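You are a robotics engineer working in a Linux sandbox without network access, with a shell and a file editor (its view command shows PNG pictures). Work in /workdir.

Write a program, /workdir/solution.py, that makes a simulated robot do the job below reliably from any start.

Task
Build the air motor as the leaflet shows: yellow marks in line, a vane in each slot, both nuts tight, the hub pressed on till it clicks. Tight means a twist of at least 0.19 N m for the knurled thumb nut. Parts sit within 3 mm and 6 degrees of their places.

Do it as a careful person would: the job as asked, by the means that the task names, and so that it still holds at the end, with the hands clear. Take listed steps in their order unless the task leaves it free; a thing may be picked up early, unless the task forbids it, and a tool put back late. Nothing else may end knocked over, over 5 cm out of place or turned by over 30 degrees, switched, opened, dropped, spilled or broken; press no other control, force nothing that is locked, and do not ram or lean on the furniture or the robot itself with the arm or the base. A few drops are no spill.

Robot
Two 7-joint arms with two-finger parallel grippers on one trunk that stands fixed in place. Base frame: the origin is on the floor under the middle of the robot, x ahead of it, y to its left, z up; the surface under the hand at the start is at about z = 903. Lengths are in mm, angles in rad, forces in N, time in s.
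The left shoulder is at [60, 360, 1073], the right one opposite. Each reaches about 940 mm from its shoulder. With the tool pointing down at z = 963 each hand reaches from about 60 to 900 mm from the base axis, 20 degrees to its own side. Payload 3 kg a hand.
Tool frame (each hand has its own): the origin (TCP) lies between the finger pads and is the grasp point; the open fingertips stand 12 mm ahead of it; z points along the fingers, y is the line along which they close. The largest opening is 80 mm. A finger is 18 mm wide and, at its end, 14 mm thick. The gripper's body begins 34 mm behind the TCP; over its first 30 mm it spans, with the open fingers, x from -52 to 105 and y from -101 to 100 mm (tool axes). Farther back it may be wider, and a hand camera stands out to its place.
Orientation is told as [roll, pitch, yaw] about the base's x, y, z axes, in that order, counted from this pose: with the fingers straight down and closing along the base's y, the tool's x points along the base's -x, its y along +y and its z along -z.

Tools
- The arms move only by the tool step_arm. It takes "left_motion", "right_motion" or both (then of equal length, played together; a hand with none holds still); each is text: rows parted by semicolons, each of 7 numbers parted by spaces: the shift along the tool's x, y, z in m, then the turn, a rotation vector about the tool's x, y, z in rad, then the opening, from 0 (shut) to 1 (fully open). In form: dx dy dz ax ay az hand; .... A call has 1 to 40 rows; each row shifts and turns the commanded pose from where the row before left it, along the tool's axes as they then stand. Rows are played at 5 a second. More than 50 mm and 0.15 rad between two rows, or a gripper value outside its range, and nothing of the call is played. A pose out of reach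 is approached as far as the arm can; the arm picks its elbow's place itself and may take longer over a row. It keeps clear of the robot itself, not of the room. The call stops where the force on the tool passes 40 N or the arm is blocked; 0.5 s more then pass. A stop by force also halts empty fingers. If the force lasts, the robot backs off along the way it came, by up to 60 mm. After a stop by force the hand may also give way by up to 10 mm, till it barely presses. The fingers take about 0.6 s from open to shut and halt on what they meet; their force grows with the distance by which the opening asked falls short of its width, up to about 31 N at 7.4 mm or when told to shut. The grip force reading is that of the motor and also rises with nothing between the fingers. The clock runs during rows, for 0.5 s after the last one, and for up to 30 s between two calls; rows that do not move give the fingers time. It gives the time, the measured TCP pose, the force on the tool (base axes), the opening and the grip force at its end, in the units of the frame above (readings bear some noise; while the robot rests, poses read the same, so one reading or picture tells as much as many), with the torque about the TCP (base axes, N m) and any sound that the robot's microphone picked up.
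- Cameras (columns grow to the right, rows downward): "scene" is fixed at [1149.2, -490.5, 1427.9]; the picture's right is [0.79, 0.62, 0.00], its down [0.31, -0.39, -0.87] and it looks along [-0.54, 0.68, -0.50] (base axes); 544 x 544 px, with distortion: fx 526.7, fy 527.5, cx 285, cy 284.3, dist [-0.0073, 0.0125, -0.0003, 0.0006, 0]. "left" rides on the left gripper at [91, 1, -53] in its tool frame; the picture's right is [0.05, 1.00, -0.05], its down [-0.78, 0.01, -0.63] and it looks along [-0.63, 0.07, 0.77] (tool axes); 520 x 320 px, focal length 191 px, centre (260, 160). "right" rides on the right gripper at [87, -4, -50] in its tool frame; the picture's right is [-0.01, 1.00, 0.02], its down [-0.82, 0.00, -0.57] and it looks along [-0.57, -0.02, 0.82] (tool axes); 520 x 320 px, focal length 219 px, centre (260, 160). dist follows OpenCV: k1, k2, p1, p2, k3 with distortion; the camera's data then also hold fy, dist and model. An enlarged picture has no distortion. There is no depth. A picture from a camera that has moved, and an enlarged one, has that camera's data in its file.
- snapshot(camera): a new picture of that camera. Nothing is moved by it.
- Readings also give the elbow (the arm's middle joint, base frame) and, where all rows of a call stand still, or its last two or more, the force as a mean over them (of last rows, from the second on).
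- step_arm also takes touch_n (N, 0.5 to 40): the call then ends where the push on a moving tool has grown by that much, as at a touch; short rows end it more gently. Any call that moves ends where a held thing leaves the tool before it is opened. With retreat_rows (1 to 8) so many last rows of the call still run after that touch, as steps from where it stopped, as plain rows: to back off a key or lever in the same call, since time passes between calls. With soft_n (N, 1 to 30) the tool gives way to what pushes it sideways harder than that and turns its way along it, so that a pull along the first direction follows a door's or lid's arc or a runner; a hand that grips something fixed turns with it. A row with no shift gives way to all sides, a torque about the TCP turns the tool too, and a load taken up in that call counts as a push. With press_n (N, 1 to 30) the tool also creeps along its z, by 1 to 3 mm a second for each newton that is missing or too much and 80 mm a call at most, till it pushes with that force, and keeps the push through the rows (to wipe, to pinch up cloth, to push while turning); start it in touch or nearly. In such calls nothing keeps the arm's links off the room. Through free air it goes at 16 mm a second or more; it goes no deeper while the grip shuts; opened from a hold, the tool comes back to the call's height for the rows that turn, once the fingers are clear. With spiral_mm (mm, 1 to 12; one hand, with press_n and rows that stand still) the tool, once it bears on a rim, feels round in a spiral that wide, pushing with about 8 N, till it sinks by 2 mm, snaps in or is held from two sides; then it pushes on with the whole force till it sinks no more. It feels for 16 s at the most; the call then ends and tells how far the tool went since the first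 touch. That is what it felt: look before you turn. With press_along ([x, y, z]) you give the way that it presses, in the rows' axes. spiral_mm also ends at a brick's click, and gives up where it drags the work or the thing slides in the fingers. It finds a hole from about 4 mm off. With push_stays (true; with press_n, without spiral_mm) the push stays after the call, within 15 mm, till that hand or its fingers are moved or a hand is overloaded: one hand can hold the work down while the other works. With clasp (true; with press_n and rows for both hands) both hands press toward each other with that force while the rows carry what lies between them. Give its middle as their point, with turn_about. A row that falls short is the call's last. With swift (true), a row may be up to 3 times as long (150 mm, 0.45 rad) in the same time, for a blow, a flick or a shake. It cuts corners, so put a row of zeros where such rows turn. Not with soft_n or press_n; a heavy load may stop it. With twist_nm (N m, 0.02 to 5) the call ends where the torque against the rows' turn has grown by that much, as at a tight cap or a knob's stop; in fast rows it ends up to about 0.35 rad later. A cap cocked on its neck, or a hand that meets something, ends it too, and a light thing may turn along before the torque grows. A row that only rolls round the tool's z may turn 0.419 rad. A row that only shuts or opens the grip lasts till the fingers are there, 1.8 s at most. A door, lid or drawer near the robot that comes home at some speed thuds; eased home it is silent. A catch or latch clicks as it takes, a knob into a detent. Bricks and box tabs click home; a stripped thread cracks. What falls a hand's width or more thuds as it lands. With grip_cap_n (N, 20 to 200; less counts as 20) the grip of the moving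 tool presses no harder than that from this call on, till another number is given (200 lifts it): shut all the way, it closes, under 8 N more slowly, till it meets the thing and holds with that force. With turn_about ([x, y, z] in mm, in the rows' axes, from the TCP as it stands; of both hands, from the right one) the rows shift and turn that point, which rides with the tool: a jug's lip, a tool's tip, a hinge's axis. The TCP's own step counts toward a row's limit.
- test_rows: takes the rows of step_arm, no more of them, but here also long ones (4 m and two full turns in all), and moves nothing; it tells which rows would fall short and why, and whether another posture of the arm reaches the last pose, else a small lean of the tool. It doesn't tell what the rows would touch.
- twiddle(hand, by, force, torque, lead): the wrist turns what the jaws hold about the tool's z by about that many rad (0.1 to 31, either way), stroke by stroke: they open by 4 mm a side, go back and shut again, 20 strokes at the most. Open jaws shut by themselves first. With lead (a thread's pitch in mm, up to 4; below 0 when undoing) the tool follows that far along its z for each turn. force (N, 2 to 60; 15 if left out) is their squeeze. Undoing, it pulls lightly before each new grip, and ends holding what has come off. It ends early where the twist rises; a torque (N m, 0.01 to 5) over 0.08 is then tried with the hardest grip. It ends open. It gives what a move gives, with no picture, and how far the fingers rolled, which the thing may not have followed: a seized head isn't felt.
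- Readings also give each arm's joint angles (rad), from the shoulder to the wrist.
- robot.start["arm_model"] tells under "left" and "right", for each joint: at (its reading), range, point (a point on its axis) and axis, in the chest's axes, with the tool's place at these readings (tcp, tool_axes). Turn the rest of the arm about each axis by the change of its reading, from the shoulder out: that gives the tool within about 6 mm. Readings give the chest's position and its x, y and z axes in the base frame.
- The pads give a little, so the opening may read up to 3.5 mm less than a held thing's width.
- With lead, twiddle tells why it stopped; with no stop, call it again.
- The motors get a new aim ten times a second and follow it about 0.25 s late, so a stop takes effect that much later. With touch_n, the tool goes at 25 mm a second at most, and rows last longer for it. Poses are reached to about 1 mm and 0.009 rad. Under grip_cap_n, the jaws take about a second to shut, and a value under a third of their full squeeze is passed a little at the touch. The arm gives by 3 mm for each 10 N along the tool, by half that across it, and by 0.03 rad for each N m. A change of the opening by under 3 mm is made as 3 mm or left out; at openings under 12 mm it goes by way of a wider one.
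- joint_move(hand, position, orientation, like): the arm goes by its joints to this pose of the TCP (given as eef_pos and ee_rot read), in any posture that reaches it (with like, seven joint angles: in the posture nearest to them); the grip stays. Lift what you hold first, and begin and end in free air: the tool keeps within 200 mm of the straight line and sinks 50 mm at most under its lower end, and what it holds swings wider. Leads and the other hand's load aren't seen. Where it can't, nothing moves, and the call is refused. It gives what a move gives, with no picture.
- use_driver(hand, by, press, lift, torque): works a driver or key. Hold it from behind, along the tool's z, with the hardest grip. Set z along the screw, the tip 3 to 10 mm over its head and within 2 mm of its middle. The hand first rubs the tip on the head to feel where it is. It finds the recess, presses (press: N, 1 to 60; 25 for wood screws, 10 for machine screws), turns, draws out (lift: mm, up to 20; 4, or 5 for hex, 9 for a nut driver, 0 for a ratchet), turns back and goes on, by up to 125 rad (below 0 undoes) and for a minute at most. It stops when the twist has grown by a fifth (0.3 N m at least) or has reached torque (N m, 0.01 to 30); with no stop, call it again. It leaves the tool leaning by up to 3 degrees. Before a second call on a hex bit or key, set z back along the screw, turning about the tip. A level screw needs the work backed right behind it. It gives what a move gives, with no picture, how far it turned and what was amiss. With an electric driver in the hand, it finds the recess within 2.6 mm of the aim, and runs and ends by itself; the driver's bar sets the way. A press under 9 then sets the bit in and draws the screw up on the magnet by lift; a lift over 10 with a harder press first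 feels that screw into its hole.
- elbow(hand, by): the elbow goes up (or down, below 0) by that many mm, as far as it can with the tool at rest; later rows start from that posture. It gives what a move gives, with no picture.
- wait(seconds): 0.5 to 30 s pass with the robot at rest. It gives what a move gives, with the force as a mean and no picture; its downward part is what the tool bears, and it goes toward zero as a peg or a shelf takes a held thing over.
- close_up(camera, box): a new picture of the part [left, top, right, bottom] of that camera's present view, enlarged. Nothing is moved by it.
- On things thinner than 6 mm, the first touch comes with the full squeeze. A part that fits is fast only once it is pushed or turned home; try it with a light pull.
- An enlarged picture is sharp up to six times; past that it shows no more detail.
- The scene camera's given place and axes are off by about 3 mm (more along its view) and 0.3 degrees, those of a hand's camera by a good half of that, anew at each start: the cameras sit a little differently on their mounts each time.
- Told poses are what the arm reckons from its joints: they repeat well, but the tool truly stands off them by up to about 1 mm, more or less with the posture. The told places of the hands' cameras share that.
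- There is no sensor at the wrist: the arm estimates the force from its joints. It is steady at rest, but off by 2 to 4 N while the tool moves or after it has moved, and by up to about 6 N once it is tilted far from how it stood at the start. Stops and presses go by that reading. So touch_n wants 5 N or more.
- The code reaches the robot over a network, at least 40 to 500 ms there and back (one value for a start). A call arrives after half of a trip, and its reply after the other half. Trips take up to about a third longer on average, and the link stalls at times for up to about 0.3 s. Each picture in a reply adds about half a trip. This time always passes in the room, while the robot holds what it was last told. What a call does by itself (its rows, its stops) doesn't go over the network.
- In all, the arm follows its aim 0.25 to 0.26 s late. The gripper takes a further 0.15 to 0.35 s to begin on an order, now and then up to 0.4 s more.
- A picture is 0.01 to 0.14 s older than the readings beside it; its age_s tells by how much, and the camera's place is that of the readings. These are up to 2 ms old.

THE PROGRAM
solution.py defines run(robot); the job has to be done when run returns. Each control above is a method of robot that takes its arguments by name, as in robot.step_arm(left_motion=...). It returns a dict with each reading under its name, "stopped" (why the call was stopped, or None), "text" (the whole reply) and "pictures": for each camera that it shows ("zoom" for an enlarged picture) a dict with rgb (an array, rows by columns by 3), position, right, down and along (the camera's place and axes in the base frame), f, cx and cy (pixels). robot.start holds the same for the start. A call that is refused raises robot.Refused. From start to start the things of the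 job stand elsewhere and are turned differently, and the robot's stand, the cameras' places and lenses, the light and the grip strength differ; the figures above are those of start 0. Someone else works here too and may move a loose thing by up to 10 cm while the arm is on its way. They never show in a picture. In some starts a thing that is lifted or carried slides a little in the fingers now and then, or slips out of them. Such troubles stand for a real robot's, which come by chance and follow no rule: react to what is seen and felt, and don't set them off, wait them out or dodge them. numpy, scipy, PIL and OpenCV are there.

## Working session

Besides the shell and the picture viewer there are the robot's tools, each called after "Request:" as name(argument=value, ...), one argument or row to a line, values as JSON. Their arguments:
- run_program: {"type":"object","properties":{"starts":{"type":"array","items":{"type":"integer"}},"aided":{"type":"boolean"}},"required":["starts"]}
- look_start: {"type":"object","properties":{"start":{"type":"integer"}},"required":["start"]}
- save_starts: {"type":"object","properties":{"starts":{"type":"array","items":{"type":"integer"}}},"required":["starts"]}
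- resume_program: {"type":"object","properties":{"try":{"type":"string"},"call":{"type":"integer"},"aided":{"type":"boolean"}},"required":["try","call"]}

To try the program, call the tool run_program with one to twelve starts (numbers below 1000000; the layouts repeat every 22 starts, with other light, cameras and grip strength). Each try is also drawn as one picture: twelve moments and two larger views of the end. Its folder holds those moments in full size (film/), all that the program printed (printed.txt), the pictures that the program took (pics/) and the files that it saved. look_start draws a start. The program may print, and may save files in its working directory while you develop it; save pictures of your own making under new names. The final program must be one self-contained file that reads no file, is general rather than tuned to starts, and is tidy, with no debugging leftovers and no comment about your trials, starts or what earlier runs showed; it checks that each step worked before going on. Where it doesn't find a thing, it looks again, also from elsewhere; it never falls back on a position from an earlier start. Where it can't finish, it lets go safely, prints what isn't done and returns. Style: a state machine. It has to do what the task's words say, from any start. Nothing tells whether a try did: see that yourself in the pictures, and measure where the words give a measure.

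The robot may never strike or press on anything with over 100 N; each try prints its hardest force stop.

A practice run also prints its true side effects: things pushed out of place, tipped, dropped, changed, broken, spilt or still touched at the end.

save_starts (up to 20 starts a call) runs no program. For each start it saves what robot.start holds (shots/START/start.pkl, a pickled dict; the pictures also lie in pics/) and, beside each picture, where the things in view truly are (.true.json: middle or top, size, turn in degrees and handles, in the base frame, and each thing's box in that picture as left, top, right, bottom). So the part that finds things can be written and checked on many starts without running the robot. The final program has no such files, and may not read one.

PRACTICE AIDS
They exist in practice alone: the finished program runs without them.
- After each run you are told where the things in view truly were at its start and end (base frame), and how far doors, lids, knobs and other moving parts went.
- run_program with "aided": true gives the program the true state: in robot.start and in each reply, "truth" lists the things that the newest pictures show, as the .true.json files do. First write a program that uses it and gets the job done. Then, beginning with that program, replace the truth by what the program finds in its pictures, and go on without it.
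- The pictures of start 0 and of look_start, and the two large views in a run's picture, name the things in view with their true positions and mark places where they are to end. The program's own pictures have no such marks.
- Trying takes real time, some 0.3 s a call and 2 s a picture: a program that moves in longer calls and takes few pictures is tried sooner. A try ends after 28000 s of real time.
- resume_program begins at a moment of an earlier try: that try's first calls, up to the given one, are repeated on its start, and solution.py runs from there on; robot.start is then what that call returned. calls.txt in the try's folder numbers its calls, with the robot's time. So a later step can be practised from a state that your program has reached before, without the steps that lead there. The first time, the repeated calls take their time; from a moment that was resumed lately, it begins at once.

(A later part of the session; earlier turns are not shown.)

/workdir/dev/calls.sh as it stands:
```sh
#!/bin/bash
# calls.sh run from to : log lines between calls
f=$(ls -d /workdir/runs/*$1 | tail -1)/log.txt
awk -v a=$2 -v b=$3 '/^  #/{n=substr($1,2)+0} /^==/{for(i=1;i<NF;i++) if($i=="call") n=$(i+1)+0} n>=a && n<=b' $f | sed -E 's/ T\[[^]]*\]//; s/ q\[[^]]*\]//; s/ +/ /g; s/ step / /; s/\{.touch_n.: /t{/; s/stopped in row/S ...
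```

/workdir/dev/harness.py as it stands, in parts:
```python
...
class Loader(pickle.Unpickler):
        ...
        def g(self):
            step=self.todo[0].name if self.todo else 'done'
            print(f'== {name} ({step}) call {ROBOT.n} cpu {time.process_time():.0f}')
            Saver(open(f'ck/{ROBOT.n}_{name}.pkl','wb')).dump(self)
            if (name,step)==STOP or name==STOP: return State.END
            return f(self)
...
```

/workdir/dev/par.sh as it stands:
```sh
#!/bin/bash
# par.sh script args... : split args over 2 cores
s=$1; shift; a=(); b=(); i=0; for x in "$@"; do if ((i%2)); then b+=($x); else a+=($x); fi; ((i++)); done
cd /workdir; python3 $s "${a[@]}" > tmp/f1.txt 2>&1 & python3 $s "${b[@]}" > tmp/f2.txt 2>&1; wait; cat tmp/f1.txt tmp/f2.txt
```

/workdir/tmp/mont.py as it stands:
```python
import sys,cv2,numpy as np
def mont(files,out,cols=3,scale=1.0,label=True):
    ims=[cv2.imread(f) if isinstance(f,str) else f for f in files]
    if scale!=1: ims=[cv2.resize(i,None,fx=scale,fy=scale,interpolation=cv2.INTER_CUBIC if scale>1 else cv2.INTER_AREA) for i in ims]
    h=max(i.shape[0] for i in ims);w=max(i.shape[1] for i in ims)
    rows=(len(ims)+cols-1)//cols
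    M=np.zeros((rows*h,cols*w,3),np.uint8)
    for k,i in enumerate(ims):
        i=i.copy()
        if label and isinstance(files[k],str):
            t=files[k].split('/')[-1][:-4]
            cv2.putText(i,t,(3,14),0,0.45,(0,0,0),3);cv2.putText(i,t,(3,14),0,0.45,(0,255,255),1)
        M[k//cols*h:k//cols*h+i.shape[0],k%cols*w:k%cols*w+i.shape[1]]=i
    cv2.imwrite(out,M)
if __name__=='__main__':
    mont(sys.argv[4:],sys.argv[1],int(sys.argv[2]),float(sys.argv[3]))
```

```bash
cd /workdir && dev/calls.sh 2228 64 72 200; dev/calls.sh 2234 466 472 200;  dev/calls.sh 2234 498 505 200; dev/calls.sh 2234 623 629 200; dev/calls.sh 2239 376 382 200;  dev/calls.sh 2239 406 413 200; dev/calls.sh 2223 393 400 200
```

```text
 #64 132s r 31r p[651.9 -83.2 962.8] F[-0.4 -0.6 -0.7] w38.9 g0 
 fit005 grasp ['bearing'] sup 0.94 d[-0.22 1.09 0.06] r[-0. 0.15 0.01] at[651.81 -82.03 916.45] tilt 0.2
 #66 135s r 15r t{8.0} p[651.6 -82.4 927.7] F[-1.9 0.7 1.5] w38.9 g0 
 left grasp 0.2
 #67 137s r 3r p[651.7 -82.2 927.6] F[-0.4 -0.1 1. ] w25.6 g33 
 #68 139s r 7r p[651.4 -81.8 962.6] F[ 0.1 -1. -1.3] w25.6 g33 
 fit006 measure_held ['bearing'] sup 0.96 d[-0.21 0.05 0.15] r[-0.31 0.03 -0.07] at[652. -81.63 951.32] tilt 0.3
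 fit007 measure_held ['bearing'] sup 0.96 d[-0.21 0.05 0.15] r[-0.31 0.03 -0.07] at[652. -81.63 951.32] tilt 0.3
 fit008 measure_held ['bearing'] sup 0.95 d[-0.04 -0.04 0.12] r[-0.26 -0.01 -0.06] at[652.04 -81.59 951.28] tilt 0.3
== carry (lower bearing) call 69
 #70 144s r 19r p[ 731.5 -224.7 996.5] F[ 0.8 -1.4 -0.2] w0.0 g26 STOP 17 : the held thing left the tool; the commanded pose is now the measured one
Setback in CARRY: the right arm was STOP 17 : the held thing left the tool; the commanded pose is now the measured one
== recover (lower bearing) call 70
 #71 145s r 2r p[ 731.6 -224.6 996.2] F[ 0.9 -0.9 -0.5] w10.1 g0 
 #72 147s r 6r p[ 731.5 -224.8 1031.3] F[ 0.3 -0.9 -0.8] w10.1 g0 
== survey (lower bearing) call 72
== plan (nut 2) call 466
 plan 0.3s right cost 0.04 grip 0.00 at[-0. 0. 14.21] z[ 0. 0. -1.] pick 0.03 z[ 0.01 -0.01 -1. ] x[-0.87 -0.49 -0. ]
== grasp (nut 2) call 466
 #467 1134s r 7r p[685.3 28.6 960.8] F[-2.7 -0.1 0. ] w36.1 g0 
 fit142 grasp ['nut'] sup 0.84 d[-0.08 -0.07 -0.04] r[ 0.02 0.01 -0. ] at[685.63 28.91 919.11] tilt 0.9
 #469 1138s r 15r t{8.0} p[685.4 28.7 925.4] F[-3.4 0.8 0.7] w36.1 g0 
 left grasp -0.3
 #470 1139s r 3r p[685.4 28.7 925.5] F[-3.3 0.9 0.8] w21.6 g39 
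 #471 1142s r 7r p[685.5 28.5 960.8] F[-2.8 0.2 0.4] w0.0 g31 STOP 7 : the held thing left the tool; the commanded pose is now the measured one
Setback in GRASP: the right arm was STOP 7 : the held thing left the tool; the commanded pose is now the measured one
== recover (nut 2) call 471
 #472 1143s r 2r p[685.6 28.5 960.8] F[-2.7 0.1 0.4] w9.9 g0 
 #498 1203s r 36r p[686.1 28. 960.1] F[-0.9 0.7 -0.6] w35.6 g0 
 fit144 grasp ['nut'] sup 0.84 d[-0.14 0.66 -0. ] r[ 0. -0.02 -0. ] at[686.01 29.86 918.79] tilt 0.5
 #500 1206s r 14r t{8.0} p[685.9 28.6 924.8] F[-1. -1.8 -1.4] w35.6 g0 
 left grasp -0.6
 #501 1208s r 3r p[685.9 28.6 925.1] F[-1.7 -1.3 -0.7] w21.6 g39 
 #502 1210s r 7r p[686. 28.4 959.8] F[-1.8 1.2 -1.5] w21.6 g39 
 fit145 measure_held ['nut'] sup 0.88 d[-0.98 -0.21 0.56] r[ 0.08 1.28 -0.04] at[686.22 28.47 953.86] tilt 1.3
 fit146 measure_held ['nut'] sup 0.89 d[-0.36 -0.16 -0.28] r[ 0.18 1.02 -0.02] at[686.68 28.83 953.49] tilt 1.0
 fit147 measure_held ['nut'] sup 0.84 d[ 0.36 -1. 0.01] r[ 0.22 0.88 -0.03] at[686.67 28.95 953.46] tilt 1.0
== carry (nut 2) call 503
 #504 1212s r 10r p[708.2 -12.2 996.3] F[-1. 0.6 1.6] w0.0 g30 STOP 3 : the held thing left the tool; the commanded pose is now the measured one
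Setback in CARRY: the right arm was STOP 3 : the held thing left the tool; the commanded pose is now the measured one
== recover (nut 2) call 504
 #505 1214s r 2r p[708.2 -11.9 996.3] F[-1. 0.7 1.5] w9.9 g0 
== plan (hub) call 623
 plan 0.2s None
 plan 0.3s right cost 3.31 grip 0.20 at[-5.16 0. 18.54] z[ 0.79 0. -0.61] pick 1.24 z[ 0.43 -0.43 -0.79] x[ 0.56 -0.56 0.61]
 plan 0.2s right cost 3.31 grip 0.20 at[-5.16 0. 18.54] z[ 0.79 0. -0.61] pick 1.24 z[ 0.43 -0.43 -0.79] x[ 0.56 -0.56 0.61]
 plan 0.4s right cost 3.37 grip 0.20 at[-5.16 0. 18.54] z[ 0.79 0. -0.61] pick 1.24 z[ 0.43 -0.43 -0.79] x[ 0.56 -0.56 0.61]
== grasp (hub) call 623
 #624 1527s r 23r p[ 631.2 -317.4 962.7] F[-2.2 1.3 -0.3] w33.8 g0 
 fit177 grasp ['hub'] sup 0.87 d[-0.12 -0.1 0.04] r[ 0.08 0.03 -0.18] at[ 633.69 -320.31 922.31] tilt 90.0
 #626 1531s r 15r t{8.0} p[ 631. -317.2 926.9] F[0.1 0.5 0. ] w33.8 g0 
 left grasp -0.6
 #627 1533s r 3r p[ 631. -317.3 926.9] F[0.2 0.6 0.1] w20.5 g39 
 #628 1535s r 7r p[ 630.8 -317.6 959.8] F[-0.7 -0.7 -0.8] w0.0 g31 STOP 6 : the held thing left the tool; the commanded pose is now the measured one
Setback in GRASP: the right arm was STOP 6 : the held thing left the tool; the commanded pose is now the measured one
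== recover (hub) call 628
 #629 1536s r 2r p[ 630.8 -317.7 959.4] F[-0.6 -0.6 -0.8] w9.9 g0 
== plan (nut 1) call 376
 plan 1.2s None
 plan 0.7s right cost 2.51 grip 0.40 at[-6.74 0. 15.45] z[ 0.79 0. -0.61] pick 0.19 z[ 0.06 0.13 -0.99] x[-1. 0.02 -0.06]
 plan 0.4s right cost 2.52 grip 0.40 at[-6.74 0. 15.45] z[ 0.79 0. -0.61] pick 0.19 z[ 0.06 0.13 -0.99] x[-1. 0.02 -0.06]
 plan 0.5s right cost 2.56 grip 0.40 at[-6.74 0. 15.45] z[ 0.79 0. -0.61] pick 0.19 z[ 0.06 0.13 -0.99] x[-1. 0.02 -0.06]
== grasp (nut 1) call 376
 #377 925s r 25r p[ 849.1 -326.1 962.8] F[ 0.6 1.6 -0.2] w36.4 g0 
 fit129 grasp ['nut'] sup 0.84 d[-0.37 0.27 -0.04] r[-0.03 -0.15 0.07] at[ 847.23 -324.3 917.76] tilt 49.3
 #379 929s r 15r t{8.0} p[ 848.7 -325.6 927.8] F[ 0.6 2.6 -1.3] w36.4 g0 
 left grasp -0.1
 #380 930s r 3r p[ 848.8 -325.7 928. ] F[ 0.8 1.8 -1.9] w21.6 g39 
 #381 931s r 7r p[ 848.9 -325.7 952.3] F[ 0.8 1.3 -0.1] w0.0 g27 STOP 5 : the held thing left the tool; the commanded pose is now the measured one
Setback in GRASP: the right arm was STOP 5 : the held thing left the tool; the commanded pose is now the measured one
== recover (nut 1) call 381
 #382 933s r 2r p[ 848.9 -325.7 952.2] F[ 1. 1.3 -0.4] w10.1 g0 
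 #406 982s r 7r p[ 848.2 -323.5 967.7] F[ 1.6 0.5 -0.5] w36.1 g0 
 fit131 grasp ['nut'] sup 0.81 d[ 0.39 -0.27 -0.06] r[-0.07 -0.09 0.05] at[ 846.85 -323.5 916.99] tilt 13.9
 #408 986s r 15r t{8.0} p[ 848.3 -323.5 932.9] F[-0.5 1.6 -0.4] w36.1 g0 
 left grasp 0.1
 #409 988s r 3r p[ 848.4 -323.4 933. ] F[-0.4 1.7 -0.5] w21.0 g39 
 #410 990s r 7r p[ 848. -323.6 968. ] F[ 0.3 0.9 -1.8] w21.0 g39 
 fit132 measure_held ['nut'] sup 0.85 d[ 0.48 0.03 -0.33] r[-0.26 0.43 -0.01] at[ 845.86 -323.42 951.19] tilt 13.6
 fit133 measure_held ['nut'] sup 0.86 d[-0.12 0. 0.48] r[-0.29 0.78 -0.01] at[ 846.45 -323.51 951.58] tilt 13.2
 fit134 measure_held ['nut'] sup 0.88 d[-0.12 -0.38 0.35] r[-0.39 0.66 0.01] at[ 846.33 -323.54 951.51] tilt 13.2
== carry (nut 1) call 411
 #412 992s r 16r p[ 831.1 -258.9 992.6] F[0.5 2.3 0.3] w0.0 g30 STOP 5 : the held thing left the tool; the commanded pose is now the measured one
Setback in CARRY: the right arm was STOP 5 : the held thing left the tool; the commanded pose is now the measured one
== recover (nut 1) call 412
 #413 993s r 2r p[ 831.1 -259. 992.7] F[-0.8 1.8 0.7] w10.1 g0 
 #393 980s r 7r p[ 588.2 -444.4 953. ] F[ 0.1 -1.4 -0.2] w35.0 g0 
 fit123 grasp ['nut'] sup 0.83 d[ 0.03 0.34 -0.04] r[-0.18 0.01 -0.01] at[ 588.24 -444. 911.78] tilt 1.1
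 #395 984s r 14r t{8.0} p[ 588.3 -444.3 918.4] F[-2. -1.4 0.6] w35.0 g0 
 left grasp 0.1
 #396 985s r 3r p[ 588.2 -444.2 918.2] F[-1.9 -1.4 0.6] w21.3 g31 
 #397 988s r 7r p[ 588.2 -443.9 953.2] F[-1.5 -1.9 -0.4] w21.3 g31 
 fit124 measure_held ['nut'] sup 0.88 d[-0.92 0.08 0.38] r[ 0.44 0.22 -0.02] at[ 588.18 -443.25 947.35] tilt 1.2
 fit125 measure_held ['nut'] sup 0.91 d[-0.4 0.05 -0.4 ] r[ 0.5 -0.01 -0.01] at[ 588.14 -443.92 946.93] tilt 0.9
 fit126 measure_held ['nut'] sup 0.89 d[-0.44 0.09 -0.33] r[ 0.35 -0.05 -0. ] at[ 588.14 -443.86 946.96] tilt 1.0
== carry (nut 2) call 398
 #399 990s r 15r p[ 658.9 -360.5 992.7] F[-0.7 -1.8 0. ] w0.0 g24 STOP 6 : the held thing left the tool; the commanded pose is now the measured one
Setback in CARRY: the right arm was STOP 6 : the held thing left the tool; the commanded pose is now the measured one
== recover (nut 2) call 399
 #400 992s r 2r p[ 658.8 -360.5 992.9] F[-1. -1.3 -0.3] w10.1 g0 
```

```bash
cd /workdir && cat > dev/resid.py <<'E'
import sys,re,glob
for r in sys.argv[1:]:
    r=sorted(glob.glob(f'/workdir/runs/*{r}'))[-1]; on=False; prev=None; o=[]
    for l in open(r+'/log.txt'):
        if l.startswith('=='):
            if o: print(r[-4:],name,f'g{g}',' '.join(o)); o=[]
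            on='tighten' in l; name=l.split('(')[1].split(')')[0]; prev=None
        elif on and (m:=re.match(r'  #(\d+) .* (\d+)r .*T\[(.*?)\] w(\S+) g(\d+)',l)):
            tz=float(m[3].split()[2])
            if int(m[5])>10: prev=(tz,int(m[2])); g=m[5]
            elif prev: o.append(('L' if prev[1]>11 else '')+f'{100*(prev[0]-tz):.0f}'); prev=None
E
python3 dev/resid.py 2223 2230 2234 2237 2239 2243; grep -h "twid" runs/020_*/log.txt | grep lead | cut -c1-420 | head -8; for s in 2230 2234 2237 2243; do grep "^==" runs/028_start$s/log.txt | tail -1; done
```

```text
2223 nut 1 g31 L1 L-2 L-5 L-5 L-1 L-4 L-17 L1 L9 L-2 L2 L5 L8 L-2 L3 L9 L21 15 12 26
2223 nut 2 g31 L6 L-6 L20 1 1 2 0 0 -1 2 2 -3 0 -1 -1 1 -2 4 1 0
2223 nut 2 g31 L-6 L-9 L3 L8 L3 L-1 L-1 L1 L0 L0 L0 L-13 L7 L9 L13 L4 L4 L7 L5 L4
2223 nut 2 g31 L7 L18 10 10 26 7 11 9 22
2230 nut 1 g24 L1 L5 L-5 L6 L13 L11 L-6 L-8 L-14 L10 L6 L14 L17 19 19 20 16 23
2230 nut 2 g25 L8 L8 L6 L0 L9 L-2 L2 L0 L-8 L21 25
2234 nut 1 g39 L2 L12 L-22 L1 L20 -3 -1 -1 2 -4 2 0 -1 -2 4 -1 3 -2 0 2
2234 nut 1 g39 L4 L2 L0 L19 18 25 28
2234 nut 2 g39 L-1 L-1 L2 L-6 L3 L-1 L0 L5 L18 31 24
2237 nut 1 g24 L-1 L-1 L0 L12 L-1 L10 L-20 L10 L9 L14 L12 L17 18 21 14 17 21
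2237 nut 2 g24 L-1 L2 L10 L7 L0 L-1 L-8 L-5 L5 L9 L10 L8 L12 L3 L9 L17 15 9 8 10
2237 nut 2 g24 L14 L15 L15 L15 L13 L8 L15 L19 21 20
2239 nut 1 g39 L1 L-7 L-2 L0 L-5 L3 L2 L17 -2 -7 0 -2 -3 1 0 0 -2 -2 -1 1
2239 nut 1 g39 L3 L6 L2 L13 L10 L-1 L9 L15 L17 16 16 5 26 19 14 19 18 15 25
2243 nut 1 g26 L-3 L1 L-2 L2 L5 L-1 L0 L-1 L-12 L1 L-3 L9 L30 23
2243 nut 2 g26 L3 L-2 L9 L-1 L0 L2 L2 L1 L5 L-1 L1 L2 L19 19 16 24 21
  #312 776s twid r 1r {'hand': 'right', 'by': 31, 'lead': 1.0, 'torque': 0.3} p[ 740.  -188.1 1003.7] F[0.3 0.  0.3] T[0.05 0.03 0.  ] w34.7 q[-0.19  1.48  1.77] fingers rolled: 16.581 / strokes: 6
  #313 838s twid r 1r {'hand': 'right', 'by': 31, 'lead': 1.0, 'torque': 0.3} p[ 740.1 -188.1 1001.8] F[ 0.3  0.5 -0.4] T[-0.08 -0.04  0.01] w34.7 q[-0.19  1.49  1.78] fingers rolled: 15.708 / strokes: 6
  #314 911s twid r 1r {'hand': 'right', 'by': 31, 'lead': 1.0, 'torque': 0.3} p[ 740.2 -186.7 1002. ] F[ 1.1 -0.3 -0.2] T[-0.07  0.18 -0.04] w34.4 q[-0.19  1.49  1.77] fingers rolled: 15.708 / strokes: 6
  #315 949s twid r 1r {'hand': 'right', 'by': 31, 'lead': 1.0, 'torque': 0.3} p[ 739.8 -188.  1001.5] F[ 0.4 -0.5  0.4] T[ 0.1   0.05 -0.13] w34.2 q[0.05 1.5  0.29] fingers rolled: 4.66 / strokes: 4 / stopped: the twist at the wrist rose to the torque asked for
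  #381 1318s twid r 1r {'hand': 'right', 'by': 31, 'lead': 1.0, 'torque': 0.3} p[ 724.3 -263.8 1006.1] F[1.7 0.1 1.3] T[0.06 0.2  0.06] w34.2 q[-0.24  1.87  1.81] fingers rolled: 17.977 / strokes: 7
  #382 1381s twid r 1r {'hand': 'right', 'by': 31, 'lead': 1.0, 'torque': 0.3} p[ 723.4 -264.5 1010.1] F[-0.1 -0.1  1. ] T[0.01 0.24 0.1 ] w55.7 q[-0.21  1.86  1.83] fingers rolled: 9.442 / strokes: 6
  #383 1422s twid r 1r {'hand': 'right', 'by': 31, 'lead': 1.0, 'torque': 0.3} p[ 721.7 -267.3 1016.8] F[-0.2  0.1  0.6] T[ 0.15  0.2  -0.03] w0.0 q[ 0.06  1.87 -0.03] fingers rolled: 4.974 / strokes: 3 / stopped: the grip shut on nothing
  #391 1543s twid r 1r {'hand': 'right', 'by': 31, 'lead': 1.0, 'torque': 0.3} p[ 725.3 -263.4 1003.2] F[-0.2  0.5  0.5] T[0.13 0.25 0.12] w34.2 q[-0.22  1.64  1.82] fingers rolled: 14.835 / strokes: 6
== withdraw (done) call 479 cpu 224
== withdraw (done) call 685 cpu 319
== withdraw (done) call 557 cpu 217
== withdraw (done) call 544 cpu 284
```

```bash
cd /workdir && ls runs/028_start2239 runs/028_start2239/film | head -40; dev/calls.sh 2239 436 520 190 | grep -v -E "^ #[0-9]+ [0-9]+s . [0-9]+r p" | head -70
```

```text
runs/028_start2239:
calls.txt
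ck
film
film.png
fits
log.txt
pics
printed.txt
solution.py
views.pkl

runs/028_start2239/film:
00_0s.png
01_50s.png
02_124s.png
03_215s.png
04_325s.png
05_472s.png
06_595s.png
07_827s.png
08_1157s.png
09_1431s.png
10_1670s.png
11_1869s.png
== plan (nut 1) call 436
 plan 0.2s None
 plan 0.2s None
 plan 0.2s None
 plan 0.2s None
 plan 2.7s None
 plan 0.3s None
 plan 0.3s None
 plan 4.3s None
 plan 0.3s None
 plan 0.3s None
 plan 0.3s None
 plan 0.3s None
 plan 0.3s None
Setback in PLAN: no hand can take the part
== recover (nut 1) call 436
== inspect (nut 1) call 437
 found nut 1s 0.82 [ 615. -149. 927.] t1
 fit136 INSPECT nut 0.82
== plan (nut 1) call 441
 plan 0.4s right cost 0.13 grip 0.00 at[-0. 0. 14.27] z[ 0. 0. -1.] pick 0.07 z[ 0.02 -0.01 -1. ] x[ 0.72 -0.69 0.02]
== grasp (nut 1) call 441
 fit137 grasp ['nut'] sup 0.80 d[ 0.22 0.12 -0. ] r[ 0.07 0.02 -0.01] at[ 615.49 -148.7 927.23] tilt 1.0
 #444 1071s r 15r t{8.0} p[ 615.3 -148. 942. ] F[ 0.8 2.2 -0.5] w35.6 g0 STOP 14 : touch
 #445 1072s r 6r t{8.0} p[ 615.2 -148.1 941.8] F[ 1. 1.9 -0.7] w35.6 g0 STOP 5 : touch
 left grasp 8.0
Setback in GRASP: the fingers met something on their way down
== recover (nut 1) call 445
== inspect (nut 1) call 446
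 found nut 1s 0.77 [ 873. -299. 916.] t180
 fit138 INSPECT nut 0.77
== plan (nut 1) call 450
 plan 0.1s None
 plan 0.1s None
 plan 0.1s None
 plan 0.1s None
 plan 1.6s None
 plan 0.1s None
 plan 0.1s None
 plan 4.5s None
 plan 0.3s None
 plan 0.3s None
 plan 0.4s right cost 0.78 grip 0.40 at[-1.11 0. 1.85] z[0.13 0. 0.99] pick 0.19 z[ 0.12 -0.01 -0.99] x[ 0.99 -0.11 0.12]
 plan 0.4s right cost 0.77 grip 0.40 at[-1.11 0. 1.85] z[0.13 0. 0.99] pick 0.19 z[ 0.12 -0.01 -0.99] x[ 0.99 -0.11 0.12]
 plan 0.4s right cost 0.78 grip 0.40 at[-1.11 0. 1.85] z[0.13 0. 0.99] pick 0.19 z[ 0.12 -0.01 -0.99] x[ 0.99 -0.11 0.12]
== grasp (nut 1) call 450
 fit139 grasp ['nut'] sup 0.75 d[ 0.14 0.63 -0.04] r[0.02 0.01 0. ] at[ 873.39 -297.89 915.5 ] tilt 179.6
 #453 1100s r 14r t{8.0} p[ 872.1 -297.9 921.5] F[ 2.1 2.3 -0.6] w35.8 g0 
 left grasp 0.2
 fit140 measure_held ['nut'] sup 0.71 d[-0.02 0.03 -0.05] r[-0.38 1.08 0. ] at[ 872.97 -298.04 950.31] tilt 179.3
 fit141 measure_held ['nut'] sup 0.71 d[-0.02 0.03 -0.05] r[-0.38 1.08 0. ] at[ 872.97 -298.04 950.31] tilt 179.3
 fit142 measure_held ['nut'] sup 0.71 d[-0.26 0.17 -0.21] r[-0.17 1. 0.01] at[ 872.94 -298.03 950.29] tilt 179.3
== carry (nut 1) call 456
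 fit143 measure_held ['nut'] sup 0.76 d[ 0.4 -0.01 -0.68] r[-0.12 -1.38 -0.02] at[ 656.32 -328.43 947.01] tilt 178.8
 fit144 measure_held ['nut'] sup 0.76 d[-0.07 -0.05 0.07] r[-0.35 -0.21 -0.01] at[ 656.98 -328.56 947.55] tilt 179.4
== set_down (nut 1) call 458
 #459 1111s r 9r t{8.0} p[ 656.2 -328.4 933.1] F[ 0.1 1.3 -2. ] w21.6 g38 
 left lay_down -0.2
== inspect (nut 1) call 461
 found nut 1s 0.71 [ 657. -329. 927.] t180
 fit145 INSPECT nut 0.71
== plan (nut 1) call 465
 plan 0.2s None
 plan 0.2s None
 plan 0.2s None
 plan 0.2s None
 plan 2.7s None
 plan 0.3s None
 plan 0.3s None
 plan 5.7s None
```

```bash
cd /workdir && python3 tmp/mont.py tmp/m.png 1 1.0 runs/028_start2239/fits/136.jpg runs/028_start2222/fits/$(grep -E "INSPECT vane" runs/028_start2222/log.txt | tail -1 | sed -E 's/ *fit([0-9]+).*/\1/').jpg runs/028_start2239/fits/$(grep -E "INSPECT bearing" runs/028_start2239/log.txt | tail -1 | sed -E 's/ *fit([0-9]+).*/\1/').jpg; dev/calls.sh 2222 335 372 170 | grep -v -E "plan .*None"
```

```text
== plan (vane 4) call 335
== turn_rotor (vane 4) call 335
 #336 964s l 13r p[ 706. 27. 1037.1] F[-0.6 1.9 1. ] w21.8 g0 
 fit114 sight_motor ['cylinder'] sup 0.93 d[ 0.38 0.07 -0.15] r[ 0. -0. 0.] at[706.37 27.7 963.53] tilt 0.0
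 #338 967s l 9r t{8.0} p[ 706.6 27.5 1001.5] F[0.8 0.6 1.7] w21.8 g0 
 left turn_rotor -0.2
 #339 976s twid l 1r {'hand': 'left', 'by': -1.64, 'force': 10} p[ 706.4 27.6 1001.6] F[-0.6 0.8 1.5] w19.0 g0 fingers rolled: -1.641 / strokes: 2
 #340 979s l 8r p[ 705.9 27.6 1046.9] F[-0.7 1.3 -0.2] w19.0 g0 
 fit115 sight_rotor ['rotor'] sup 0.89 d[-0.11 0.22 -0.03] r[-0.02 -0.03 -0.04] at[706.25 27.12 974.45] tilt 0.0
== plan (vane 4) call 341
 plan 0.2s left cost 18.20 grip 11.77 at[ 0. 12.79 34.82] z[-0. -0.87 -0.5 ] pick 3.66 z[ 0.46 -0.19 -0.87] x[-0.77 0.41 -0.5 ]
 plan 0.2s left cost 18.22 grip 11.77 at[ 0. 12.79 34.82] z[-0. -0.87 -0.5 ] pick 3.66 z[ 0.46 -0.19 -0.87] x[-0.77 0.41 -0.5 ]
 plan 0.2s left cost 18.78 grip 11.77 at[ 0. 12.79 34.82] z[-0. -0.87 -0.5 ] pick 3.66 z[ 0.46 -0.19 -0.87] x[-0.77 0.41 -0.5 ]
== grasp (vane 4) call 341
 #342 987s l 16r p[560.6 101.7 964.6] F[-1.6 2.4 3. ] w49.0 g0 
 fit116 grasp ['vane'] sup 0.91 d[ 0.16 -0.46 -0. ] r[0.28 0.01 0.23] at[577.19 101.99 916.62] tilt 89.9
 #344 992s l 15r t{8.0} p[561.4 101.2 929.6] F[-2. 2.7 3.7] w49.0 g0 
 left grasp 0.1
 #345 994s l 3r p[561.3 101.1 929.7] F[-2.1 3. 3. ] w0.0 g32 
Setback in GRASP: the fingers missed the part
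== recover (vane 4) call 345
 #346 996s l 2r p[561.3 101.2 929.8] F[-1.9 3.1 3.1] w9.9 g0 
 #347 998s l 6r p[561.5 101. 964.2] F[-0.8 2. 1.7] w9.9 g0 
== inspect (vane 4) call 347
 #348 1002s l 11r p[ 613.5 176. 1015. ] F[0.1 0.4 1.5] w79.9 g0 
 #350 1006s l 9r p[ 580.2 18.5 1014.9] F[0.5 2.1 0.9] w79.9 g0 
 found vane 1s 0.85 [577. 101. 916.] t89
 fit117 INSPECT vane 0.85
== plan (vane 4) call 351
 plan 0.2s left cost 7.44 grip 2.35 at[ 0. 13.4 33.59] z[-0. -0.92 -0.38] pick 1.66 z[-0.34 -0.16 -0.93] x[ 0.87 0.32 -0.37]
 plan 0.2s left cost 7.45 grip 2.35 at[ 0. 13.4 33.59] z[-0. -0.92 -0.38] pick 1.66 z[-0.34 -0.16 -0.93] x[ 0.87 0.32 -0.37]
== grasp (vane 4) call 351
 #352 1017s l 28r p[591.8 106.2 964.5] F[-1.1 -0.1 1.1] w24.1 g0 
 fit118 grasp ['vane'] sup 0.87 d[-0.41 0.66 0.1 ] r[-0.17 0.3 -0.36] at[576.21 101.31 916.56] tilt 89.5
 #354 1022s l 14r t{8.0} p[591.7 106.8 938.9] F[-1.2 -0.9 1.1] w24.1 g0 STOP 13 : touch
 #355 1024s l 6r t{8.0} p[591.6 106.5 938.9] F[-0.7 -0.8 -0.1] w24.1 g0 STOP 4 : touch
 left grasp 8.8
Setback in GRASP: the fingers met something on their way down
== recover (vane 4) call 355
 #356 1026s l 6r p[591.2 105.9 974. ] F[ 0.4 -0.1 -0.6] w24.1 g0 
== inspect (vane 4) call 356
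 #357 1029s l 9r p[ 560.5 19.5 1014.3] F[-0.5 0.6 1.1] w79.9 g0 
 #359 1033s l 9r p[ 516.4 158.8 1014.9] F[0. 0.8 1.4] w79.9 g0 
 found vane 1s 0.77 [576. 101. 916.] t90
 fit119 INSPECT vane 0.77
== plan (vane 4) call 360
 plan 0.3s left cost 18.26 grip 11.77 at[ 0. 12.79 34.82] z[-0. -0.87 -0.5 ] pick 3.66 z[ 0.46 -0.18 -0.87] x[-0.79 0.37 -0.5 ]
 plan 0.3s left cost 18.26 grip 11.77 at[ 0. 12.79 34.82] z[-0. -0.87 -0.5 ] pick 3.66 z[ 0.46 -0.18 -0.87] x[-0.79 0.37 -0.5 ]
 plan 0.3s right cost 18.50 grip 11.77 at[ -0. -11.12 37. ] z[ 0. 0.71 -0.71] pick 4.82 z[ 0.68 -0.2 -0.71] x[ 0.65 -0.29 0.7 ]
== grasp (vane 4) call 360
 #361 1044s l 25r p[560.3 99. 963.7] F[-0.6 3.8 2.7] w49.0 g0 
 fit120 grasp ['vane'] sup 0.83 d[ 1.03 -0.45 0.22] r[ 0.22 -0.06 0.35] at[576.84 100.79 916.39] tilt 89.8
 #363 1049s l 14r t{8.0} p[560.9 98.8 929.1] F[-1.5 3.7 2.6] w49.0 g0 
 left grasp -0.1
 #364 1052s l 3r p[560.6 98.9 929.4] F[-2.6 3.5 2.5] w0.0 g27 
Setback in GRASP: the fingers missed the part
== recover (vane 4) call 364
 #365 1053s l 2r p[560.6 98.9 929.6] F[-2.3 2.9 2.2] w9.9 g0 
 #366 1056s l 6r p[560.7 99.2 963.6] F[-2.8 2.6 1.9] w9.9 g0 
== inspect (vane 4) call 366
 #367 1060s l 11r p[ 591.7 181.5 1014.8] F[1.2 1.7 0.7] w79.9 g0 
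 #369 1064s l 9r p[ 600.8 20.9 1015. ] F[0. 1.9 0. ] w79.9 g0 
 found vane 1s 0.85 [576. 101. 916.] t89
 fit121 INSPECT vane 0.85
== plan (vane 4) call 370
 plan 0.2s left cost 8.30 grip 2.35 at[ 0. 13.84 32.29] z[-0. -0.97 -0.26] pick 1.24 z[-0.18 -0.17 -0.97] x[ 0.79 0.56 -0.24]
 plan 0.2s left cost 8.31 grip 2.35 at[ 0. 13.84 32.29] z[-0. -0.97 -0.26] pick 1.24 z[-0.18 -0.17 -0.97] x[ 0.79 0.56 -0.24]
== grasp (vane 4) call 370
 #371 1075s l 28r p[586.7 109.5 965.7] F[-0.5 2.2 0. ] w23.8 g0 
 fit122 grasp ['vane'] sup 0.90 d[-0.66 0.46 0.11] r[-0.24 0.23 -0.31] at[574.92 101.76 916.58] tilt 89.5
```

View /workdir/tmp/m.png

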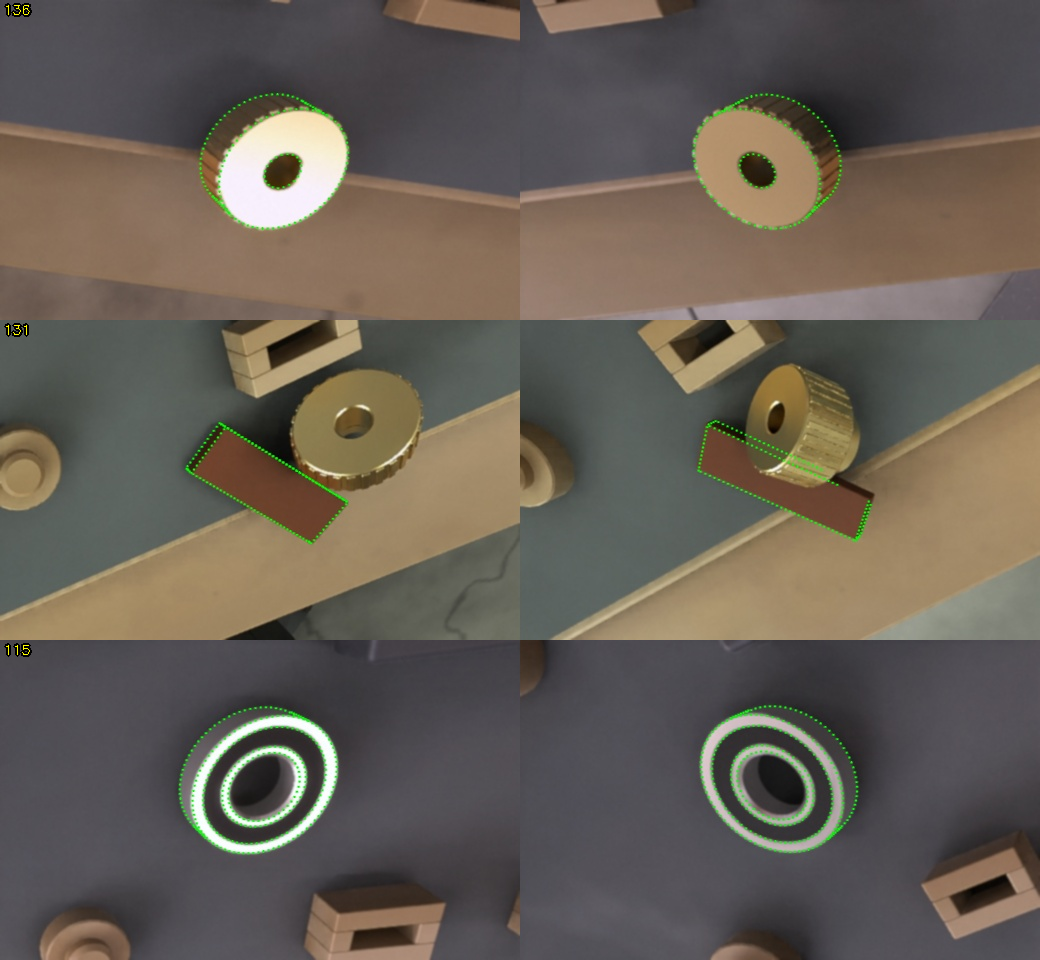

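View /workdir/runs/028_start2239/film/11_1869s.png

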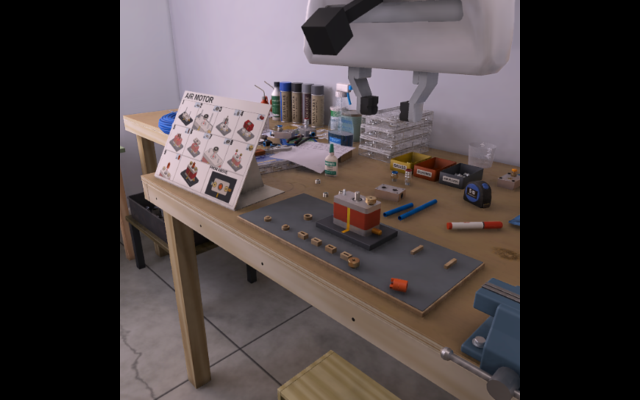

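```bash
cd /workdir && ls tmp/stock* && (SIZE=1.0 timeout 560 dev/par.sh dev/plantest.py $(seq 0 21) | sort -n); cat dev/why.py
```

```text
tmp/stock0.pkl
tmp/stock1.pkl
tmp/stock10.pkl
tmp/stock11.pkl
tmp/stock12.pkl
tmp/stock13.pkl
tmp/stock14.pkl
tmp/stock16.pkl
tmp/stock17.pkl
tmp/stock18.pkl
tmp/stock2.pkl
tmp/stock21.pkl
tmp/stock3.pkl
tmp/stock4.pkl
tmp/stock5.pkl
tmp/stock7.pkl
tmp/stock8.pkl
tmp/stock9.pkl
0 rot:l6.3/13(w40s0)>l0.1/1 cyl:l4.3/24 van:r2.8/22 van:l2.1/11 hub:l3.4/19>l0.1/0 15s
1 cyl:r3.0/8(w32s0)>r0.5/0 hub:r6.8/18>r0.1/0 15s
2 rot:r11.4/19(w40s15)>r0.1/1 cyl:l4.7/25 van:r2.7/22 hub:r4.4/36>r0.1/0 15s
3 cyl:l4.4/16(w32s0)>l0.5/0 van:l2.6/16>BAD pla:r5.6/24(w56s15)>l0.3/0 [nut lean2 stroke3.0] hub:l11.4/31(w22s30)>l0.1/0 14s
4 [press bea 4] cyl:l3.1/8(w32s0)>r0.1/0>r0.1/0>r0.1/0 van:r2.6/17 van:r1.7/16 van:r1.7/16 [press bea 8] [nut lean2 stroke3.0] nut:l3.1/36>r0.2/0 [nut lean2 stroke4.4] hub:r3.6/25>l1.5/15 [press hub 8] 24s
5 cyl:r6.9/34(w33s0)>r0.5/0 van:r3.2/23 van:r2.2/16 nut:r3.3/31 hub:r3.0/14>r0.8/18 14s
6 van:r1.9/12 nut:r4.9/30>r0.1/0 hub:r5.0/18>r0.1/0 12s
7 cyl:r4.5/22(w32s0)>r0.5/0 nut:r9.6/14(w23s15)>r0.1/0 hub:r3.0/36>r0.1/0 14s
8 nut:l3.0/40>r0.1/0 hub:r3.4/46>r0.1/0 14s
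9 cyl:l3.6/15(w32s0)>l0.5/0 van:l2.0/16 van:l2.1/17 hub:l3.6/22>l0.1/0 15s
10 hub:r3.8/15>r0.1/0 12s
11 cyl:l3.5/8(w32s0)>l0.5/0 van:l2.3/14 nut:l2.9/32>l0.1/0 hub:r4.6/45>l0.1/0 19s
12 cyl:l1.1/8>r0.7/8 van:r2.2/16 nut:r3.7/38 hub:r6.0/14>r0.7/18 21s
13 bea:l0.1/0>l0.1/0>l0.1/0>l0.1/0 [press bea 4] cyl:l3.4/15(w32s0)>r0.1/0>l1.9/22 van:l3.9/16 van:l3.3/16 van:l5.2/22 van:l3.6/15 pla:r1.1/8>l1.6/22 [press bea 8] [nut lean2 stroke3.0] [nut lean12 stroke1.1] hub:l6.4/14>l0.5/7 [press hub 8] 45s
14 cyl:l4.3/24 van:l1.6/15 nut:r4.7/39>l0.1/0 nut:l2.8/38 hub:r2.8/31>l0.1/0 13s
15 cyl:r2.2/22>BAD van:r2.6/16 hub:r3.0/14>r3.1/37>r0.1/0 14s
16 rot:NONE cyl:r1.5/15 hub:NONE 15s
17 cyl:r7.3/25(w56s15) nut:r2.5/9>r0.1/0 hub:r3.1/37>r0.1/0 16s
18 cyl:r2.7/8 hub:r3.6/25>r0.1/0 13s
19 van:l2.7/12 hub:NONE 12s
20 van:l2.4/16 van:l2.1/17 [nut lean2 stroke3.0] hub:r3.1/37>r0.5/7 13s
21 van:l2.0/16 nut:r2.5/15 hub:NONE 14s
from plantest import *
def upto(n,kind,which=None):
    job=world(n); b=job.bench
    while job.step.kind!=kind:
        th=b.likeliest(job.step.kind)[0]; th.pose=min(job.seats(),key=lambda s:s[1])[0]; b.leads.remove(th); b.built.append(th); job.todo.pop(0)
    job.thing=max(b.likeliest(kind),key=lambda t:tilt_of(t.pose)); return job
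def why(job):
    b,thing=job.bench,job.thing
    print(' ',thing.kind,thing.middle,'axis',thing.pose[:3,2],'x',thing.pose[:3,0],'dist',[round(length((thing.middle-a.chain.shoulder)[:2])) for a in job.arms])
    pl=Planner(b,job.arms,thing); rows=[]
    for g,(P,c) in zip(pl.grips,pl.approaches):
        k=np.isfinite(slant_cost(P)); P,c=P[k],c[k]
        if not len(P): continue
        sh={"fingers":fingers(g.opening),"palm":PALM,"wrist":WRIST}
        H=np.array([rel.headroom(P,sh[part].skin)-below for part,rel,below,cost in pl.site.tests[:4]]).T
        lack=np.maximum(-H,0).sum(1)
        for a in job.arms:
            if length((thing.middle-a.chain.shoulder)[:2])>1000: continue
            r=pl.site.best_reach(a,P,np.where(lack<25,lack,np.inf),HOVER)
            if np.isfinite(r.cost): rows.append((r.cost,f"{a.name[0]} lack {r.cost:.1f} wr/palm/fing/clut{H[r.index].round(1)} w{g.width:.0f} d{g.depth} at{carry(g.pose,(0,0,g.depth)).round()} skew{np.degrees(g.skew):.0f} roll{np.degrees(c[r.index]/5):.0f} z{r.pose[:3,2]} x{r.pose[:3,0]}"))
    for r in sorted(rows)[:4]: print('  ',r[1])
    for a in job.arms:
        d=unit((thing.middle-a.chain.shoulder)*[1,1,0]); L=np.arange(0,80,5)
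        P=np.array([turned(shift(*thing.middle+35*UP)@turn(z=yaw_of(d))@DOWN,np.cross(d,UP)*np.radians(l)) for l in L])
        print('  ',a.name,'dir',d[:2],'leans',L[a.chain.postures(P)[1]])
def whyplace(job):
    b,thing=job.bench,job.thing; G=job.goals(); pl=Planner(b,job.arms,thing); site=Site(b,G.poses[0,:3,3],thing); rows=[]
    print('  seat',G.poses[0,:3,3],[round(length((G.poses[0,:3,3]-a.chain.shoulder)[:2])) for a in job.arms])
    for i,g in enumerate(pl.grips):
        P=G.poses@g.pose; P=P[np.isfinite(slant_cost(P,G.steepest))]
        if not len(P) or g.skew: continue
        sh={"fingers":fingers(g.release),"palm":PALM,"wrist":WRIST}
        H=np.array([rel.headroom(P,sh[part].skin)-below for part,rel,below,cost in site.tests[:4]]).T
        lack=np.maximum(-H,0).sum(1)
        for a,pk in zip(job.arms,pl.pick(i)):
            r=site.best_reach(a,P,np.where(lack<25,lack,np.inf),G.rise)
            if np.isfinite(r.cost): rows.append((r.cost+20*np.isinf(pk.cost),f"{a.name[0]} place lack {r.cost:.1f} {H[r.index].round(1)} pick {pk.cost:.1f} d{g.depth} at{carry(g.pose,(0,0,g.depth)).round()} z{r.pose[:3,2]} x{r.pose[:3,0]}"))
    rows.sort()
    for r in rows[:3]+[r for r in rows if 'inf' in r[1]][:2]: print('  ',r[1])
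if __name__=='__main__':
    for a in sys.argv[1:]:
        n,k=a.split(':'); print(a); j=upto(int(n),k); why(j); os.environ.get('PLACE') and whyplace(j)
```

```bash
cd /workdir && SIZE=1.0 python3 dev/why.py 16:rotor 16:hub 19:hub 21:hub | cut -c1-200; SIZE=1.0 PLACE=1 python3 dev/why.py 13:bearing 4:cylinder 15:cylinder | grep -v "  . lack" | cut -c1-200; python3 tmp/mont.py tmp/m.png 2 1.0 shots/16/pics/000_scene.png shots/19/pics/000_scene.png shots/21/pics/000_scene.png shots/5/pics/000_scene.png
```

```text
16:rotor
  rotor [938.    21.   928.14] axis [ 1.   -0.06  0.01] x [0.05 0.87 0.5 ] dist [941, 957]
   left dir [ 0.93 -0.36] leans []
   right dir [0.92 0.4 ] leans []
16:hub
  hub [ 913.   -161.    918.78] axis [-0.75  0.66 -0.05] x [-0.6  -0.7  -0.39] dist [1000, 876]
   r lack 2.2 wr/palm/fing/clut[ 9.  13.5 -1.8 23.2] w22 d8.5 at[ 0.  0. 20.] skew30 roll0 z[ 0.34  0.1  -0.94] x[ 0.92 -0.24  0.3 ]
   left dir [ 0.85 -0.52] leans []
   right dir [0.97 0.23] leans [25 30 35 40 45 50 55 60 65 70]
19:hub
  hub [820.    91.   925.21] axis [ 0.38 -0.92  0.  ] x [ 0. -0. -1.] dist [806, 884]
   l lack 25.3 wr/palm/fing/clut[  8.6 -25.    3.5  28.5] w30 d7.0 at[ 0.  4. 15.] skew0 roll4 z[ 0.03 -0.06 -1.  ] x[ 0.92  0.38 -0.  ]
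   l lack 25.3 wr/palm/fing/clut[  9.6 -25.    3.5  28.5] w30 d7.0 at[ 0.  0. 15.] skew0 roll4 z[ 0.03 -0.06 -1.  ] x[ 0.92  0.38 -0.  ]
   l lack 25.3 wr/palm/fing/clut[ 15.3 -25.    3.3  28.3] w30 d7.0 at[ 0.  4. 15.] skew15 roll4 z[ 0.01 -0.07 -1.  ] x[ 0.99  0.13 -0.  ]
   left dir [ 0.94 -0.33] leans [ 5 10 15 20 25 30 35 40 45 50 55 60]
   right dir [0.86 0.51] leans [30 35 40 45 50 55 60 65 70]
21:hub
  hub [ 775.  -192.   900.2] axis [-0.93 -0.37 -0.02] x [ 0.3  -0.71 -0.64] dist [903, 735]
   r lack 0.5 wr/palm/fing/clut[93.4 29.1 -0.4 21.7] w22 d8.5 at[0. 0. 8.] skew15 roll22 z[-0.01  0.21 -0.98] x[-0.99 -0.12 -0.02]
   r lack 0.6 wr/palm/fing/clut[89.  25.3 -0.5 21.5] w22 d8.5 at[0. 0. 8.] skew0 roll16 z[-0.07  0.23 -0.97] x[-0.93 -0.37 -0.02]
   r lack 0.6 wr/palm/fing/clut[93.2 28.9 -0.5 21.5] w22 d8.5 at[ 0.  0. 15.] skew15 roll12 z[-0.01  0.21 -0.98] x[-0.99 -0.12 -0.02]
   r lack 0.7 wr/palm/fing/clut[97.  32.8 -0.6 24.1] w22 d8.5 at[0. 0. 8.] skew30 roll0 z[ 0.04  0.17 -0.98] x[-0.99  0.14 -0.02]
   left dir [ 0.79 -0.61] leans [35 40 45 50 55 60 65 70 75]
   right dir [0.97 0.23] leans [ 0  5 10 15 20 25 30 35 40 45 50]
13:bearing
  bearing [677.  143.  915.4] axis [0. 0. 1.] x [ 0.16 -0.99  0.  ] dist [654, 796]
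   left dir [ 0.94 -0.33] leans [ 0  5 10 15 20 25 30 35 40 45]
   right dir [0.77 0.63] leans [ 0  5 10 15 20 25 30 35 40 45 50 55 60]
  seat [799.45  36.57 933.2 ] [807, 839]
   l place lack 2.1 [41.2 -2.   3.6 28.6] pick 0.1 d10.0 at[-2.  0.  6.] z[ 0.06 -0.11 -0.99] x[-0.48  0.87 -0.13]
   r place lack 2.6 [25.8 -2.3 -0.2 24.8] pick 2.2 d10.0 at[2. 0. 6.] z[ 0.78  0.12 -0.61] x[0.6  0.09 0.79]
   l place lack 2.6 [25.8 -2.3 -0.2 24.8] pick 2.2 d10.0 at[2. 0. 6.] z[ 0.78  0.12 -0.61] x[0.6  0.09 0.79]
4:cylinder
  cylinder [806.   173.   922.84] axis [0. 0. 1.] x [-0.96  0.29  0.  ] dist [769, 917]
   left dir [ 0.97 -0.24] leans [ 0  5 10 15 20 25 30 35 40 45 50 55]
   right dir [0.81 0.58] leans [40 45 50 55 60 65 70 75]
  seat [774.48  -9.29 934.66] [804, 796]
   r place lack 0.1 [84.4  8.4 55.4 64.4] pick inf d8.0 at[ 0.  0. 36.] z[ 0.    0.38 -0.92] x[-0.01 -0.92 -0.38]
   r place lack 0.1 [81.6 10.9 52.6 61.6] pick inf d5.0 at[ 0.  0. 36.] z[ 0.    0.38 -0.92] x[-0.01 -0.92 -0.38]
   r place lack 0.1 [76.   5.3 47.  56. ] pick inf d4.0 at[ 0.  0. 31.] z[ 0.    0.38 -0.92] x[-0.01 -0.92 -0.38]
   r place lack 0.1 [84.4  8.4 55.4 64.4] pick inf d8.0 at[ 0.  0. 36.] z[ 0.    0.38 -0.92] x[-0.01 -0.92 -0.38]
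   r place lack 0.1 [81.6 10.9 52.6 61.6] pick inf d5.0 at[ 0.  0. 36.] z[ 0.    0.38 -0.92] x[-0.01 -0.92 -0.38]
15:cylinder
  cylinder [875.   -91.   921.98] axis [0. 0. 1.] x [1.   0.05 0.  ] dist [932, 858]
   left dir [ 0.87 -0.48] leans [55 60 65]
   right dir [0.95 0.31] leans [20 25 30 35 40 45 50 55 60 65]
  seat [ 793.97 -233.02  933.53] [944, 745]
   r place lack 0.2 [63.7  4.5 47.5 56.5] pick 2.1 d4.0 at[ 0.  0. 31.] z[-0.05 -0.25 -0.97] x[-0.17 -0.95  0.26]
   r place lack 0.3 [71.   0.3 42.  51. ] pick 0.8 d4.0 at[ 0.  0. 31.] z[-0.07 -0.38 -0.92] x[-0.17 -0.91  0.38]
   r place lack 0.3 [71.6  0.9 42.6 51.6] pick 0.8 d5.0 at[ 0.  0. 36.] z[-0.07 -0.38 -0.92] x[-0.17 -0.91  0.38]
   r place lack 0.1 [84.7 14.5 57.7 66.7] pick inf d8.0 at[ 0.  0. 36.] z[ 0.  0. -1.] x[-0.18 -0.98 -0.  ]
   r place lack 0.1 [81.7 11.5 54.7 63.7] pick inf d5.0 at[ 0.  0. 36.] z[ 0.  0. -1.] x[-0.18 -0.98 -0.  ]
```

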